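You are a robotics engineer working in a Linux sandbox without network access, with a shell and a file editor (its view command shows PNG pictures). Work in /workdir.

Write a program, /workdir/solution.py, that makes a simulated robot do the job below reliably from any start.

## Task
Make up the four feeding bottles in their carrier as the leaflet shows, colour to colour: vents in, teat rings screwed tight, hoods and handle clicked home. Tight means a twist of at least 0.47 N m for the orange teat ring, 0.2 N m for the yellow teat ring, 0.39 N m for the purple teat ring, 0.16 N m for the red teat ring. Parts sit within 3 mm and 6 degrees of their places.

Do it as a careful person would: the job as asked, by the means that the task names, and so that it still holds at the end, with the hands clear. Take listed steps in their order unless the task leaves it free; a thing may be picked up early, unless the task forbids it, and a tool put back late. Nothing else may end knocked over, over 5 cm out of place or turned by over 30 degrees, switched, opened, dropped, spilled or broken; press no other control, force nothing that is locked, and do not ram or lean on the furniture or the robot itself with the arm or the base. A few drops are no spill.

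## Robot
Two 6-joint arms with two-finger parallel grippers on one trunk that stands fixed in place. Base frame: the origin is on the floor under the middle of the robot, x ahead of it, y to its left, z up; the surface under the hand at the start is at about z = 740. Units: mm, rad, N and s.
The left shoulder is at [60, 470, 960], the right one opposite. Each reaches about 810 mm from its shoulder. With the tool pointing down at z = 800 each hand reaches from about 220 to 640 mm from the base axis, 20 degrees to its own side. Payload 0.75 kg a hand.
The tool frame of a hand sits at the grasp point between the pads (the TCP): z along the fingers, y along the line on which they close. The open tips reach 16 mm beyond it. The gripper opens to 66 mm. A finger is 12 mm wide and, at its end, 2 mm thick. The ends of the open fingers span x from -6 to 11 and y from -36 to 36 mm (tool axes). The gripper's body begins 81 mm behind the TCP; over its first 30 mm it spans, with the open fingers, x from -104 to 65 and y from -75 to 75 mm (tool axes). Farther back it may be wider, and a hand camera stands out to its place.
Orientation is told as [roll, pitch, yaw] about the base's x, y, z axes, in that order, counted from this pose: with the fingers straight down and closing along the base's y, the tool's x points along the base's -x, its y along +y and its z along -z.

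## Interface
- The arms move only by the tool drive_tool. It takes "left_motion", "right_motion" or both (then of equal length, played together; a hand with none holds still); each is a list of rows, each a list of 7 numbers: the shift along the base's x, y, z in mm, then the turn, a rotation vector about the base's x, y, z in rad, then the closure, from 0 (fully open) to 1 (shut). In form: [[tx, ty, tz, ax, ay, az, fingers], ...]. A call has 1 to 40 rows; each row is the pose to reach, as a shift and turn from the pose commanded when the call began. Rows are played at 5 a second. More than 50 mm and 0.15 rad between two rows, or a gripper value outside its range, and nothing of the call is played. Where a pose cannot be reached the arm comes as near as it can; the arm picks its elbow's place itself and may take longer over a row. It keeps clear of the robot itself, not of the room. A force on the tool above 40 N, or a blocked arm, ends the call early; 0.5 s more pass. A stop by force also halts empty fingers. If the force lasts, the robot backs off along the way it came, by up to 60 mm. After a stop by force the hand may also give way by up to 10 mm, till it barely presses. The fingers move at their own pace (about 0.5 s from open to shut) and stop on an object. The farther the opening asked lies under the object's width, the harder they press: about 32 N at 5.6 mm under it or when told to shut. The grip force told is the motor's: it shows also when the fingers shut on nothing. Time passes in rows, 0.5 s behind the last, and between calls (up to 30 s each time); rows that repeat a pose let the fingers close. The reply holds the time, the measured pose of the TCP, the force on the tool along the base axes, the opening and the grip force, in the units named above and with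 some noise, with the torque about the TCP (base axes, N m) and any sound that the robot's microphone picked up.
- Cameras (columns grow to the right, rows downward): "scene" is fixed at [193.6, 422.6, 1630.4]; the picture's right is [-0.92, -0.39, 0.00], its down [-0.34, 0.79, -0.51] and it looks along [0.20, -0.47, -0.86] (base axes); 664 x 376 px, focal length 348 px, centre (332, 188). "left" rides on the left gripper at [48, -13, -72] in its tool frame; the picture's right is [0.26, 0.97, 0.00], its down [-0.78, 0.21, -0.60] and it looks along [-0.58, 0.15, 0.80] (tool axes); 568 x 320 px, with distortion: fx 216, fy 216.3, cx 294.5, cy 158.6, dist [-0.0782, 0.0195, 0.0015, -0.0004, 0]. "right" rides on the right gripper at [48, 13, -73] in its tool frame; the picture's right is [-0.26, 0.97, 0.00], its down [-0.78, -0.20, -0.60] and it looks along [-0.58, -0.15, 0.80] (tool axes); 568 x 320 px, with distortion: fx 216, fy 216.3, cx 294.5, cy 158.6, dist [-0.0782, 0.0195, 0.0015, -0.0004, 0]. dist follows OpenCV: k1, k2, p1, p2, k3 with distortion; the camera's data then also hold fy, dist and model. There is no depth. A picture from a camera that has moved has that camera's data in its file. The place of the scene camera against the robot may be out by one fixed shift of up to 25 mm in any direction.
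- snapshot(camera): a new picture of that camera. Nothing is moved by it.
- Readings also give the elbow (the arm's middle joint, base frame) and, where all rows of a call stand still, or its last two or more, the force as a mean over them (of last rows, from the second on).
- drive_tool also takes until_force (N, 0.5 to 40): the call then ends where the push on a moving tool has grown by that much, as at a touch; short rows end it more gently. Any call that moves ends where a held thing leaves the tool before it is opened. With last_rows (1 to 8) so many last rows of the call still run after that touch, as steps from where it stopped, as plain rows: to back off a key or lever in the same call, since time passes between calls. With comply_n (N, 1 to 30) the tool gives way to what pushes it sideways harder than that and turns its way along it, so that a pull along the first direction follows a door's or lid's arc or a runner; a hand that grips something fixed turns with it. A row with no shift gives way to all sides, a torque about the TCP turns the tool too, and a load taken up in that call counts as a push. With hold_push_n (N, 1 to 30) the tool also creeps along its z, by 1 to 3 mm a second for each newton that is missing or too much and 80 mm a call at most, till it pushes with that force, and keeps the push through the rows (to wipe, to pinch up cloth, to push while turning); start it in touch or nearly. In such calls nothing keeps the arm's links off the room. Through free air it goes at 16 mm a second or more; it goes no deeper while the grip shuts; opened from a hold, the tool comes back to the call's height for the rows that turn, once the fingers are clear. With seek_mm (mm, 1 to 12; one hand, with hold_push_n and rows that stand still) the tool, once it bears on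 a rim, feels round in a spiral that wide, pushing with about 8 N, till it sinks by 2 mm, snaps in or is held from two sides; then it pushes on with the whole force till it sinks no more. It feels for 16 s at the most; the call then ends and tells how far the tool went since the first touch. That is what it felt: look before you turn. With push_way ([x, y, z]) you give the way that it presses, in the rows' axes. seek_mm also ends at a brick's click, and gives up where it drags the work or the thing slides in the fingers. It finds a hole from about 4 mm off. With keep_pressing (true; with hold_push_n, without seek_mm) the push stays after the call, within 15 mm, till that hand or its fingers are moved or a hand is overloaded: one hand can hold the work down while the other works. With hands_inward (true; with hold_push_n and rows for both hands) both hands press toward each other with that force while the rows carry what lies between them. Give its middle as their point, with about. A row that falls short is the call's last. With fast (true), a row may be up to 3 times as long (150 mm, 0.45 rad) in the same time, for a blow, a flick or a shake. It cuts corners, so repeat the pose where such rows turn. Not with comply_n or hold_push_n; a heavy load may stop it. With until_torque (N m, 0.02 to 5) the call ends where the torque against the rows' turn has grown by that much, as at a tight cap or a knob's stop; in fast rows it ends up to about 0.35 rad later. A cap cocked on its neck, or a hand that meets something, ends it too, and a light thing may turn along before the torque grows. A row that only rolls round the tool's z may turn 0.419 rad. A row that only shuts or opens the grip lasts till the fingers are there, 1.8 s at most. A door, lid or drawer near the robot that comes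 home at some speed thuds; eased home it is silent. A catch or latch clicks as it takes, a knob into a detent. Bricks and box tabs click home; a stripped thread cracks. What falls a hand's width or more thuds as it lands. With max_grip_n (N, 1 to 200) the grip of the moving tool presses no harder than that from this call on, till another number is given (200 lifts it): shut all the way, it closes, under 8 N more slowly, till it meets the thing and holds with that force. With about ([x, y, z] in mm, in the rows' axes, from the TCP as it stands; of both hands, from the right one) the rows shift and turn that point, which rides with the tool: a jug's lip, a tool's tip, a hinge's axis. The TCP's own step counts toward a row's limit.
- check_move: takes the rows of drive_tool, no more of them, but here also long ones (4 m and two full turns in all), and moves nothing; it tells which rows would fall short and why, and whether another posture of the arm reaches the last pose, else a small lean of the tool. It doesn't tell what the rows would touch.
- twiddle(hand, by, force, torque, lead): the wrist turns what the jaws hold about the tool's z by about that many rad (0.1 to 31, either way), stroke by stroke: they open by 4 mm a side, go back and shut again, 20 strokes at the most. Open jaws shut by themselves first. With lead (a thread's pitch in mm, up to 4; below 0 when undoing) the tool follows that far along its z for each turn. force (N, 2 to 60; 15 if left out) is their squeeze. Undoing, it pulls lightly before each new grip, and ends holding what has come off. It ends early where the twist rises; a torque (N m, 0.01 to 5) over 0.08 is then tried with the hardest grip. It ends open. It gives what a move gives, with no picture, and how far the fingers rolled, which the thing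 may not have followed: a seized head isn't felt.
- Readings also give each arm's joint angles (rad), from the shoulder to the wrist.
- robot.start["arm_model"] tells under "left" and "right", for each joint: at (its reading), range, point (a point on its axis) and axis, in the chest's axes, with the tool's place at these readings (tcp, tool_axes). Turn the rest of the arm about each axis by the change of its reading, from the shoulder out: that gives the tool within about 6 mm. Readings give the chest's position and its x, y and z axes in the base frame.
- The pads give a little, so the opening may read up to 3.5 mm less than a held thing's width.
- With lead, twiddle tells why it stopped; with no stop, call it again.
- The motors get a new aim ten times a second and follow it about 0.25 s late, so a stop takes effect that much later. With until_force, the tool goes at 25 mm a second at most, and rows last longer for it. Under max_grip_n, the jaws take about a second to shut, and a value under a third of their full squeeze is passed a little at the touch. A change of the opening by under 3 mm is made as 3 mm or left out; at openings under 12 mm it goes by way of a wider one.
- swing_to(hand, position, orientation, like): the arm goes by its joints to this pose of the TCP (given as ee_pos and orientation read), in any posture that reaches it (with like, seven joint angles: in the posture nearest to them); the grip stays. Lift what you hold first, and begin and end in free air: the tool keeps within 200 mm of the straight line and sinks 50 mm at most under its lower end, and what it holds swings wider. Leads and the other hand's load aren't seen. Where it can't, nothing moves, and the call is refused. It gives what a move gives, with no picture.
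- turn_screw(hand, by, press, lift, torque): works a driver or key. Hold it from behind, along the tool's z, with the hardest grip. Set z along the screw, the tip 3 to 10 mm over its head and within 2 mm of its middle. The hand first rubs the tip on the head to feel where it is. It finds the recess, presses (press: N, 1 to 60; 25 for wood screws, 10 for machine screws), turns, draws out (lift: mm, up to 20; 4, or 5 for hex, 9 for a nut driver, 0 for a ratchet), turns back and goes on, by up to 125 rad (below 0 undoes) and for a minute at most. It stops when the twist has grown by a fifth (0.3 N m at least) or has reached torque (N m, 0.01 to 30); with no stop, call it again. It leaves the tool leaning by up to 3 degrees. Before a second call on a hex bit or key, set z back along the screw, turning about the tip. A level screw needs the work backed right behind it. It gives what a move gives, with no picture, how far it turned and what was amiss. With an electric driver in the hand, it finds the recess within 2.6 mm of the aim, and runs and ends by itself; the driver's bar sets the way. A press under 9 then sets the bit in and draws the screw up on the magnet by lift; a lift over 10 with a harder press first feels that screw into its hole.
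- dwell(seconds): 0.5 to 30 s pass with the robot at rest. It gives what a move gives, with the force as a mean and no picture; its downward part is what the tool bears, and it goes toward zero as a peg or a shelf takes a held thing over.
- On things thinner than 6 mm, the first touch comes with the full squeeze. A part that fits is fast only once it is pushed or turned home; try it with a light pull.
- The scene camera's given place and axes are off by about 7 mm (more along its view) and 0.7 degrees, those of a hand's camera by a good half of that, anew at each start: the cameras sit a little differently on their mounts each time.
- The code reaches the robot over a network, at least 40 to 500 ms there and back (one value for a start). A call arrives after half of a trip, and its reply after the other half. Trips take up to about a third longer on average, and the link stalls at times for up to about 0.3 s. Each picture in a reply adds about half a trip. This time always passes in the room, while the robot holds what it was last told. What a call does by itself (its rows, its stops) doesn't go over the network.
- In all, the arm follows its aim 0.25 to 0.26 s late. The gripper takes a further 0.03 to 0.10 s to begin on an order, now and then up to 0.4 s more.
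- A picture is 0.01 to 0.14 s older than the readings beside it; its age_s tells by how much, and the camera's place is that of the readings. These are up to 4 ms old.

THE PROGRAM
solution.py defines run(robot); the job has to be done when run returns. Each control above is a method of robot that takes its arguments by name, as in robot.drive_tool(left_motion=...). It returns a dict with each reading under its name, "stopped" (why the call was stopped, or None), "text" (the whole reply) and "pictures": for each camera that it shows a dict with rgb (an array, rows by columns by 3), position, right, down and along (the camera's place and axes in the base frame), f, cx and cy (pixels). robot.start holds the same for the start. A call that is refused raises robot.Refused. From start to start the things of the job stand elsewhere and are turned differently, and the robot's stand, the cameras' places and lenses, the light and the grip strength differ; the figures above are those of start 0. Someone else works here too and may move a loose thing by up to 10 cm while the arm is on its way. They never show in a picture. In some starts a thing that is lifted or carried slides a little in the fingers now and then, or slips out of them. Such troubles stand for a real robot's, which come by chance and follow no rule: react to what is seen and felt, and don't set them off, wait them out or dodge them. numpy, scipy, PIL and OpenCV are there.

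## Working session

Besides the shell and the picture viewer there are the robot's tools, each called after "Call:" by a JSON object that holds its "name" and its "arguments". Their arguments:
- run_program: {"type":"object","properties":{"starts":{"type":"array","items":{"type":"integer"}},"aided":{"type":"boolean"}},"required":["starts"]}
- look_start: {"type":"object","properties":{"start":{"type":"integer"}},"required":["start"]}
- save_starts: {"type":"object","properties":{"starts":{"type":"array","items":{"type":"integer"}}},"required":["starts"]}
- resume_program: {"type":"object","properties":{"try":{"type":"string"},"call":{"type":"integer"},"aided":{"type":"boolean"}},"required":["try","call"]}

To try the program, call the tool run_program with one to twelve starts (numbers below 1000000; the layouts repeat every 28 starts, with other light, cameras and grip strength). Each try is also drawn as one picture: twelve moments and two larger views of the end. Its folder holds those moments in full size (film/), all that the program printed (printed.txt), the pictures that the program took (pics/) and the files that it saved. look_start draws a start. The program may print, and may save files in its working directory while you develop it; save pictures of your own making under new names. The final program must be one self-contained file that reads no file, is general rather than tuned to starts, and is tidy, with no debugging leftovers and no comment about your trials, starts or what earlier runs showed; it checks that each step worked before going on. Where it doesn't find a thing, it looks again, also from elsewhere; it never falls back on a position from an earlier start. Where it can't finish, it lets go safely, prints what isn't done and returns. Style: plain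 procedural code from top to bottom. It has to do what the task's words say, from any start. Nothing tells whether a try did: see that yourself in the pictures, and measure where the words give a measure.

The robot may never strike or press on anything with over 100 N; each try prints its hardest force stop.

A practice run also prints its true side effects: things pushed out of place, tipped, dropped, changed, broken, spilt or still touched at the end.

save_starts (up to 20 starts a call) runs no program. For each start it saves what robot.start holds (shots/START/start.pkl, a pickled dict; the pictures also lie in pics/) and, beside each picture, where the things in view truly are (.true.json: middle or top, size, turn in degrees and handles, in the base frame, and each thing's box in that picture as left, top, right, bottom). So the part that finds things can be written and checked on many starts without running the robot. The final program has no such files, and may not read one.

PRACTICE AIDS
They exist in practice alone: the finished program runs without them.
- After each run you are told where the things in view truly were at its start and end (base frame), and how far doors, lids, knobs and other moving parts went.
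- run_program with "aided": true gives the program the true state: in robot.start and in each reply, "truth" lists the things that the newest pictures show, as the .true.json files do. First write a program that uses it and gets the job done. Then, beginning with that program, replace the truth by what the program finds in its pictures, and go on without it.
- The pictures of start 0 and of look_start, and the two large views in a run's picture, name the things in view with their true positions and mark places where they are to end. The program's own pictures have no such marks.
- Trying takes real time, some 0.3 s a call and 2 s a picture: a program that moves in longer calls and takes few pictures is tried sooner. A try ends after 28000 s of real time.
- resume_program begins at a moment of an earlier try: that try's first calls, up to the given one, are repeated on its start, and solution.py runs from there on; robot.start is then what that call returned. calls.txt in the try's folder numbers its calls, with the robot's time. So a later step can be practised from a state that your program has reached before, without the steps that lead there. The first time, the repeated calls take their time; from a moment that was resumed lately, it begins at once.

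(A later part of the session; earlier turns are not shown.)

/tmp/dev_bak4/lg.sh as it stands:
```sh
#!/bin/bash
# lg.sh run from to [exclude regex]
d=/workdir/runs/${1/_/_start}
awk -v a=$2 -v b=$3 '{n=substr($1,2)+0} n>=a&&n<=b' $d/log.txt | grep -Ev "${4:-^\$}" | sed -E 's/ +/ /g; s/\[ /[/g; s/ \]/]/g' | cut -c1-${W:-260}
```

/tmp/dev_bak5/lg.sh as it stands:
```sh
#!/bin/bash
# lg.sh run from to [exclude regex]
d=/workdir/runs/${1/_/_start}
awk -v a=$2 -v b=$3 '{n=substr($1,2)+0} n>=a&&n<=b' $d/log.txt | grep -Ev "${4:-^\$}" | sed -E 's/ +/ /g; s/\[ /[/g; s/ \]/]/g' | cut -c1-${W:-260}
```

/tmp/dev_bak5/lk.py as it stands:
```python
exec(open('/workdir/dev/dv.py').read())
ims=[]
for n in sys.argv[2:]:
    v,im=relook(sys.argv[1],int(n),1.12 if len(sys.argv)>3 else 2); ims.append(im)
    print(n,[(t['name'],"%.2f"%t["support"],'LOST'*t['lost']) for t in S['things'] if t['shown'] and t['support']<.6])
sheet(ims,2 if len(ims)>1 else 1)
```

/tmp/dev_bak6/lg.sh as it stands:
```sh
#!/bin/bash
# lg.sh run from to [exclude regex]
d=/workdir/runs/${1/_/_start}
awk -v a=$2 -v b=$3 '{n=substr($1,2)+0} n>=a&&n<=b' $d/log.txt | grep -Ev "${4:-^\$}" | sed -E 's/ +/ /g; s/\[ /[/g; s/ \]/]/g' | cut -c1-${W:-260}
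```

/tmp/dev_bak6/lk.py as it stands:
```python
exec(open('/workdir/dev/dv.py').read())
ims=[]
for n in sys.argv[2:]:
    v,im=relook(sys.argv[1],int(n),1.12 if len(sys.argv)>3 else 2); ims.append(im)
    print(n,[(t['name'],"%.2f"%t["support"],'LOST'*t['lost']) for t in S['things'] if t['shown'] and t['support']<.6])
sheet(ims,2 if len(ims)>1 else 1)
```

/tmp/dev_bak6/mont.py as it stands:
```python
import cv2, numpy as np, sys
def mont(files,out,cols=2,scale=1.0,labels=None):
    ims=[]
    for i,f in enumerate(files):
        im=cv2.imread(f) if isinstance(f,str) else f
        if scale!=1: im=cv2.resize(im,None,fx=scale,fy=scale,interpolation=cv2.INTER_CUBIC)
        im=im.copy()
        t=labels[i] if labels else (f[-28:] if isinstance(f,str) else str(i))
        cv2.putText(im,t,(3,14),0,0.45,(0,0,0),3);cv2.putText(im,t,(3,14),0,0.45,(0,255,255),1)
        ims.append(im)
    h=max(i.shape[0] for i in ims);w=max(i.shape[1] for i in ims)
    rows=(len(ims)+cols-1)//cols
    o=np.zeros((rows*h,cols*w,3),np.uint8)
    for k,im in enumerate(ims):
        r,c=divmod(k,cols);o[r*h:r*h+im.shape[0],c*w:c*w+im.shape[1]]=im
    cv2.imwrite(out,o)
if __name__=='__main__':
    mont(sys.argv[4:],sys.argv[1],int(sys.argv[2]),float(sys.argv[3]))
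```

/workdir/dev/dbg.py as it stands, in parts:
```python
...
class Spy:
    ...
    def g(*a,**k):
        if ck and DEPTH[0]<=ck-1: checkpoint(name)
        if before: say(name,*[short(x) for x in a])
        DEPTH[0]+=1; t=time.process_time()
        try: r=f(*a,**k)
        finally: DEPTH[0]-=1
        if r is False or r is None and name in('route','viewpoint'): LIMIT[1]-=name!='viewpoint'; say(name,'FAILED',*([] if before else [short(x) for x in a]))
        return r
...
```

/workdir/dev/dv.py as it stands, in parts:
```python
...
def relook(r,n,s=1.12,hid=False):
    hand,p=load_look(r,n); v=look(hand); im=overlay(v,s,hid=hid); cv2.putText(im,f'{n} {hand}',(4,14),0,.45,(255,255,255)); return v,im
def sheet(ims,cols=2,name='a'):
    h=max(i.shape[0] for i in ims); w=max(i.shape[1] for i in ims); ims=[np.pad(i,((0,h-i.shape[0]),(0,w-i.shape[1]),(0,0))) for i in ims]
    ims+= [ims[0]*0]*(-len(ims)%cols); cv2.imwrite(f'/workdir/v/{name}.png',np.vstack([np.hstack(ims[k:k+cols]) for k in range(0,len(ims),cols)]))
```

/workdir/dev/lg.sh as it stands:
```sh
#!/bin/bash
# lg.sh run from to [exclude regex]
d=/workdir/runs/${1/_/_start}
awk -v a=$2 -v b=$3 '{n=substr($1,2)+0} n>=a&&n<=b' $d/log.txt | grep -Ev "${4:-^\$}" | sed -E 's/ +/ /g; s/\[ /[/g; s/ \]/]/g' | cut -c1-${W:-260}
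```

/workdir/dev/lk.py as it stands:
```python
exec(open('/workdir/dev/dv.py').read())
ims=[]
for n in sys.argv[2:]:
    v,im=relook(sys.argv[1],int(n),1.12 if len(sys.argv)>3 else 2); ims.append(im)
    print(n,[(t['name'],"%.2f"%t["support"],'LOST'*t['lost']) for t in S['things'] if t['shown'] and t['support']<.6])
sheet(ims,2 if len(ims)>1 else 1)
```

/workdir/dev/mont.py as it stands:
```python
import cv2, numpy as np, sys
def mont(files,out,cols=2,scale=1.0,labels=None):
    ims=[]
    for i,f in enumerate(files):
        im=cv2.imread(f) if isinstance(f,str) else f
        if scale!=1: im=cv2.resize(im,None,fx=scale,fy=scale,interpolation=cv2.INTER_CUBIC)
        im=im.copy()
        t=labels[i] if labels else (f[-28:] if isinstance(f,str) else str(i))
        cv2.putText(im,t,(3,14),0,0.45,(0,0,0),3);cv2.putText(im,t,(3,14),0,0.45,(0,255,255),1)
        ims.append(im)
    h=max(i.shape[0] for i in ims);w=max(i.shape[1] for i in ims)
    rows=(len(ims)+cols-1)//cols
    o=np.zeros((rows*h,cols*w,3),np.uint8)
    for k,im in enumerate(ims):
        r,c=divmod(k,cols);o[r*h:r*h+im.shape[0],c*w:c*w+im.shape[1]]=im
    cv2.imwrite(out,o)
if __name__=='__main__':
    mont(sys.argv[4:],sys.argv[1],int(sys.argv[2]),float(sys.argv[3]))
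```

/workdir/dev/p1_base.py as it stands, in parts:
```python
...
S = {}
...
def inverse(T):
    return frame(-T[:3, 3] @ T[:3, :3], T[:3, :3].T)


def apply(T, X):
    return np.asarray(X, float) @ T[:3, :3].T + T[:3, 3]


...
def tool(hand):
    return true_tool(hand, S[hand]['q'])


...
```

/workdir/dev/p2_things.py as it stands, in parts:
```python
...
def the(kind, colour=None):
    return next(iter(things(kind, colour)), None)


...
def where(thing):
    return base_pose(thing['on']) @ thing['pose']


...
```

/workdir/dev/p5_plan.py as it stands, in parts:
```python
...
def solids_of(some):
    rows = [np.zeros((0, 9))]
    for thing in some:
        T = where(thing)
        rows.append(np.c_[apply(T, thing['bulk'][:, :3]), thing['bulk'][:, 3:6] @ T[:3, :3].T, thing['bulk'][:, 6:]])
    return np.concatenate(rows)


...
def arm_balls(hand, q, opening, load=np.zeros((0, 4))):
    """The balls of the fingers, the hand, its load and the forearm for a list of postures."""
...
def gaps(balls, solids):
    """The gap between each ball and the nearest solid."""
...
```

View /workdir/v/a.png

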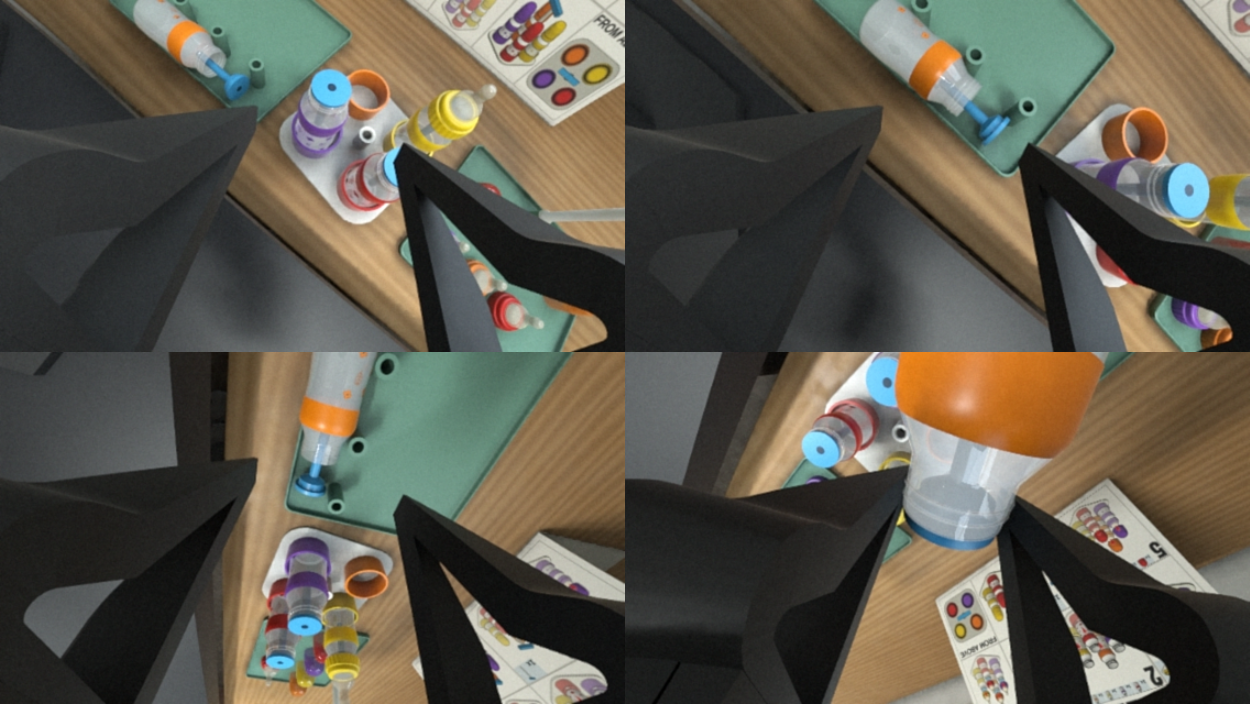

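```bash
cd /workdir/dev; python3 - <<'EOF'
exec(open('/workdir/dev/dv.py').read())
ims=[]
for n in(632,636):
    v,im=relook('027_27',n); ims.append(im)
    h=the('handle'); print(n,where(h)[:3,3],where(h)[:3,1],h['support'],h['lost'],[u for u in S['robot'].truth if 'handle' in u['name']])
    B=arm_balls('right',S['right']['q'][None],S['right']['opening'])[0]; g=gaps(B,solids_of([h])); k=np.argsort(g)[:3]
    print(g[k],apply(inverse(tool('right')),B[k,:3]),B[k,3],'bar in tool',apply(inverse(tool('right'))@where(h),[(0,-36,187),(0,0,187),(0,36,187)]), S['right']['q'])
import glob
print(sorted(glob.glob('/workdir/runs/027_start27/film/*')))
sheet(ims)
EOF
grep "Ha" ../runs/027_start27/log.txt | cut -c1-150 | head -20
```

```text
632 [ 579.95 -301.63  743.35] [-0.3  -0.96 -0.  ] 0.0 False []
[3.56 4.07 6.87] [[  -8.   -60.   -87. ]
 [  -8.   -36.   -87. ]
 [ -78.3  -10.  -119.2]] [20. 20. 17.] bar in tool [[ -74.32  -33.99 -140.55]
 [ -41.33  -41.77 -128.42]
 [  -8.34  -49.56 -116.29]] [ 0.35  0.7   1.35 -0.19  1.34 -0.63]
636 [ 580.   -301.64  743.37] [-0.3  -0.96 -0.  ] 0.0 False []
[2.08 6.44 7.09] [[ -78.3  -10.  -119.2]
 [ -52.     0.  -120. ]
 [  -0.    -0.  -155. ]] [17. 16. 31.] bar in tool [[ -82.64  -22.49 -158.37]
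 [ -49.49  -30.83 -147.07]
 [ -16.34  -39.16 -135.77]] [ 0.32  0.71  1.4  -0.21  1.23 -0.61]
['/workdir/runs/027_start27/film/00_0s.png', '/workdir/runs/027_start27/film/01_49s.png', '/workdir/runs/027_start27/film/02_90s.png', '/workdir/runs/027_start27/film/03_145s.png', '/workdir/runs/027_start27/film/04_232s.png', '/workdir/runs/027_start27/film/05_369s.png', '/workdir/runs/027_start27/film/06_511s.png', '/workdir/runs/027_start27/film/07_704s.png', '/workdir/runs/027_start27/film/08_875s.png', '/workdir/runs/027_start27/film/09_1083s.png', '/workdir/runs/027_start27/film/10_1270s.png', '/workdir/runs/027_start27/film/11_1530s.png']
[768 1243]   look l 0.6s ok5 yH!0(-1,-2,0|0) pH4 Ha!0
[770 1248]    look r 0.4s ok12 Ha!0
[772 1253]    look r 0.2s ok2 Ha!0
[776 1257]    look r 0.1s ok2 Ha!0
[782 1265]    look r 0.2s ok0 yH*4(1,0,-2|1) Ha!0
[784 1270]    look r 0.4s ok5 yH*7(0,0,-1|-1) Ha!0
[850 1374]    look r 0.4s ok0 rH0 Ha*3 C!0
[862 1398]    look r 0.6s ok0 Ha*0 C!0
[870 1413]    look r 0.7s ok0 Ha*0 C!0
[871 1413]    look l 0.4s ok1 rH0 rR0 oH0 oR0 yH0(1,3,1|1) yR0(0,3,1|1) pH0 pR0 Ha*0 C4 oB0 rB0
[881 1436]    look r 0.7s ok0 rH0 Ha*0 C!0
[892 1458]    look r 0.7s ok0 rH0 Ha*0 C!0
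[900 1474]    look r 0.6s ok0 rH0 Ha*0 C!0
[901 1474]    look l 0.6s ok2 rH0 rR0 oR0 yH0(1,3,1|1) yR0(1,3,1|1) pH0 pR0 Ha*0 C4 oB0 rB0
[911 1497]    look r 0.6s ok0 rH0 Ha*0 C!0
[922 1520]    look r 0.4s ok0 rH0 Ha*0 C!0
```

View /workdir/runs/027_start27/film.png

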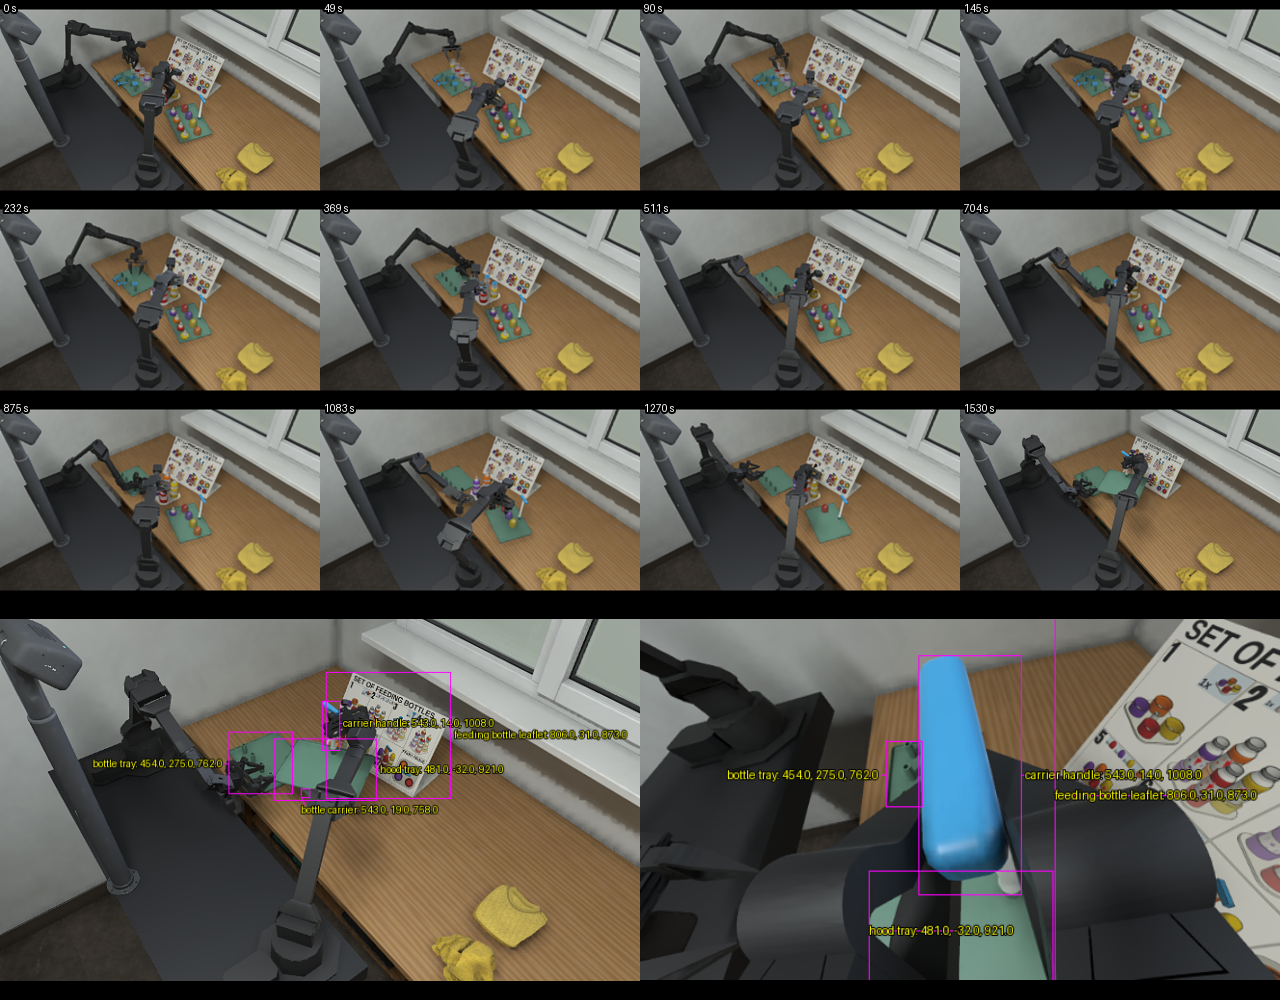

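```bash
cd /workdir/dev; X="swing|put_down"; W=190 ./lg.sh 027_10 165 180 $X | head -22; echo; W=150 ./lg.sh 027_14 296 310 $X | tail -12; echo;  W=150 ./lg.sh 027_4 132 148 $X | head -24; echo; W=150 ./lg.sh 027_25 467 506 "$X|settle" | head -40
```

```text
[165 222] look r 0.2s ok10 V7(0,1,0|-5)
[165 222] seen at [-0.3 -0.1 0.4] [0.2 -0.4]
[165 222] fit_vent purple bottle
[165 222] search fn [447.1 397.7 744.]
[167 227] look l 0.1s ok3 V8(1,2,-3|1)
[169 231] look l 0.2s ok9 V8(1,-1,-8|5)
[169 231] grip h28 tilt 100 flip 1
[169 231] pick left vent 30 70
[171 238] look l 0.2s ok3 
[174 242] settle [-5.8 -0.5 -7.5] -> [-3.4 -0.5 -4.4 -0.4 1.1 0.3] 2
[175 242] look l 0.1s ok2 V6(-1,-1,1|-4)
[176 244] !! drive stopped in row 3 (left hand): the force on the tool passed its limit at 58 N (the readings are from after the stop); the commanded pose is now the measured one
[176 244] pick FAILED
[178 246] look l 0.2s ok2 V7(-2,-1,1|-1) V9(0,0,-4|0)
[180 250] look l 0.2s ok5 V7(-2,0,1|-1) V7(-3,0,0|0) V7(1,-2,-7|6)
[180 250] grip h73 tilt 90 flip 0
[180 250] pick left vent 17 70

[296 459] look l 0.2s ok3 V0
[299 462] look l 0.1s ok1 V0
[302 467] settle [1. 0.4 -0.2] -> [-0.6 0.1 -3. 0.6 0.2 -0.4] 2
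[303 469] shut l 49.5 33.2
[305 470] look l 0.2s ok3 oB*6(1,-1,0|1) V0
[305 470] grip h7 tilt 0 flip 0
[305 470] pick right orange ring 0 13
[307 474] look r 0.4s ok9 oB*8(0,-1,2|1)
[308 476] pick FAILED
[308 476] grip h7 tilt 0 flip 0
[308 476] pick right orange ring 0 25
[308 476] rest left

[133 232] confirm orange bottle [-45. 45. 6.] left
[134 232] look l 0.2s ok8 
[135 232] look r 0.3s ok12 oH4(1,-2,0|0) V8(1,3,-2|0) V8(1,2,0|-1)
[135 232] seen at [-0. 0.4 -0.2] [-0.2 -0.]
[135 232] fit_vent red bottle
[135 232] search fn [536.1 258.7 744.]
[135 232] grip h73 tilt 60 flip 1
[135 232] pick left vent 12 47
[137 242] look l 0.2s ok1 V!0
[138 244] pick FAILED
[138 244] search fn [480.4 159.3 743.9]
[140 248] look l 0.2s ok5 
[140 248] grip h73 tilt 60 flip 1
[140 248] pick left vent 12 50
[142 254] look l 0.3s ok2 V!0
[143 257] pick FAILED
[143 257] search fn [480. 159.1 743.9]
[145 261] look l 0.2s ok5 
[145 261] grip h73 tilt 60 flip 0
[145 261] pick left vent 11 69

[467 733] seat_bottle red bottle
[467 733] place left None [498.5 310.9 744.]
[469 744] look l 0.1s ok0 rR4(-1,1,2|-5) V0(3,6,2|-6) rB*0(5,5,2|-6)
[472 748] lower 4 [-0.1 -0.6 2.2] [-2.4 0.2 1.8] True
[473 749] lower -0 [0.8 -1. 5.6] [-3.8 3.8 6.6] False
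[475 750] look l 0.1s ok1 rR8(0,1,1|-5) V0(3,5,3|-6) rB*1(3,5,3|-6)
[478 755] lower 4 [0.5 -1.3 1.8] [-2.8 2.7 3.6] True
[479 756] lower -0 [2. -2.1 5.5] [0.3 -1.8 4.9] False
[481 757] look l 0.1s ok1 rR8(-1,0,1|-5) V0(3,5,3|-6) rB*1(3,5,2|-6)
[483 761] lower 4 [-0.3 0.1 2.2] [-2.8 2.3 2.3] True
[484 762] lower -0 [1.1 -0.9 5.3] [-3.7 3.3 5.6] False
[485 763] place FAILED
[485 763] place left None [489.3 241.5 744.]
[487 768] look l 0.1s ok1 rR8(0,0,2|-4) V0(3,5,3|-5) rB*0(3,5,3|-5)
[490 772] lower 4 [1.3 -1.1 2.3] [-1.9 0.8 2.2] True
[491 774] lower -0 [1.6 -1.1 5.3] [-3.9 4.6 6.4] False
[493 775] look l 0.2s ok2 rR8(0,1,2|-3) V0(2,5,3|-4) rB*5(3,5,3|-4)
[496 780] lower 4 [0.1 -0.7 1.5] [-5.1 2.5 3.7] True
[497 781] lower -0 [1.1 -1. 5.8] [-2.9 2.7 6.3] False
[499 782] look l 0.2s ok2 V0(3,5,3|-3) rB*7(3,4,3|-3)
[502 786] lower 4 [0.3 -0. 1.4] [-4.3 4.2 2.8] True
[503 788] lower -0 [0.7 -0.3 5.5] [-4. 5.1 6.1] False
[504 789] place FAILED
[504 789] place left None [498.5 310.9 744.]
[506 794] look l 0.2s ok2 rB*8(2,4,3|-4)
```

```bash
cd /workdir/dev; X="swing|put_down"; W=150 ./lg.sh 027_25 415 467 "$X|settle" | head -50;  W=150 ./lg.sh 027_25 519 545 "$X|settle" | head -24; python3 lk.py 027_4 137 142; cp ../v/a.png ../v/b.png; python3 lk.py 027_10 169 171 175 178
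```

```text
[418 642] shut l 48.9 33.2
[420 644] look l 0.1s ok1 V0(0,2,0|0) rB*9(0,1,0|0)
[420 644] grip h7 tilt 0 flip 0
[420 644] pick right red ring 0 6
[422 647] look r 0.2s ok5 rB*0(0,2,1|1)
[426 651] look r 0.1s ok4 rB*0(0,1,1|1)
[430 657] shut r 47.0 33.0
[432 659] look r 0.2s ok3 rR*9(1,0,0|0) rB*0(0,2,0|1)
[433 666] start_thread red bottle red ring
[433 666] land_ring red bottle red ring
[435 672] look r 0.3s ok10 rR*8(-1,1,1|0) rB*0(-1,2,1|0)
[436 672] look l 0.3s ok2 rR*7(-1,1,2|0) V4 rB*4(-1,2,0|0)
[438 675] look l 0.2s ok4 rR*5(0,0,2|0) rB*5(0,1,1|0)
[439 675] look r 0.2s ok10 rR*9(0,1,2|0) rB*7(0,1,1|0)
[442 684] turn [0.5 -0.7 105.7] -> [0.1 -1.5 104.7] q5 -0.94 True
[442 684] twist 0.08 q5 -0.94 left 0.01 [0.9 -1.9 123.1] 47.0
[443 688] turn [0.1 -1.5 104.7] -> [-0.1 -1.1 103.4] q5 0.92 True
[443 688] twist 0.08 q5 0.92 left -0.07 [-0.5 -2.1 121.8] 47.0
[444 692] turn [-0.1 -1.1 103.4] -> [0.3 -0.7 102.2] q5 2.79 True
[444 692] twist 0.15 q5 2.79 left -0.09 [-0.5 -0. 120.6] 47.0
[444 692] release_ring red bottle red ring [400.3 -151.4 799.8] [-0.7 0.3 18.4]
[447 694] look r 0.2s ok3 rB*6(0,0,0|1)
[448 694] look l 0.2s ok2 rB*5(0,0,1|0)
[448 694] run_down red bottle red ring
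[450 699] look r 0.2s ok9 rB*8(0,-1,2|0)
[453 704] shut r 47.5 7.7
[454 715] !! drive stopped in row 28 (right hand): the torque grew by the amount asked; the commanded pose is now the measured one
[454 715] turn [0.6 0. 103.2] -> [-1.1 -1.2 100.6] q5 0.69 False
[454 715] tighten 0.16
[456 718] twist 0.26 q5 0.81 left -0.21 [-1.4 -0.9 116.5] 46.6
[457 719] twist 0.31 q5 0.94 left -0.24 [-1.8 -0.9 116.6] 46.6
[458 720] twist 0.32 q5 1.01 left -0.32 [-2. -0.9 116.6] 46.6
[459 722] twist 0.32 q5 1.06 left -0.27 [-2.3 -0.7 116.6] 46.6
[460 723] twist 0.42 q5 1.11 left -0.34 [-3.1 -0.5 116.6] 46.6
[461 724] twist 0.52 q5 1.13 left -0.44 [-3.7 -0.5 116.7] 46.6
[461 724] release_ring red bottle red ring [398.9 -151.6 794.8] [0. 0. 16.]
[464 728] look r 0.2s ok5 rR9(-1,1,1|4) rB*3(1,-2,2|4)
[465 728] look l 0.2s ok2 rR6(0,1,1|3) rB*6(2,-2,3|3)
[466 731] rest right
[467 733] seat_bottle red bottle
[467 733] place left None [498.5 310.9 744.]
[521 813] lower 4 [0.8 -0.5 2.1] [-2.7 2.1 3.1] True
[522 814] lower -0 [1.6 -0.7 4.8] [-4. 3. 6.5] False
[523 815] place FAILED
[523 815] place left None [489.3 241.5 744.]
[525 821] look l 0.2s ok2 rR8(0,1,2|-2) rB*7(2,3,3|-3)
[528 825] lower 4 [0.8 0.1 1.8] [-2.8 3.1 2.5] True
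[529 826] lower -0 [2.3 -1.5 4.7] [-1.6 1.9 3.5] False
[531 828] look l 0.2s ok2 rB*8(2,4,3|-2)
[534 832] lower 4 [0. 0.6 1.2] [-4. 3.4 2.7] True
[535 834] lower -0 [0.9 0. 4.4] [-3.1 4. 5.1] True
[539 838] look l 0.2s ok2 
[539 838] grip h106 tilt 30 flip 0
[539 838] pick left red bottle 7 50
[543 848] look l 0.2s ok4 
137 [('vent', '0.00', 'LOST')]
142 [('vent', '0.00', 'LOST')]
169 []
171 []
175 []
178 []
```

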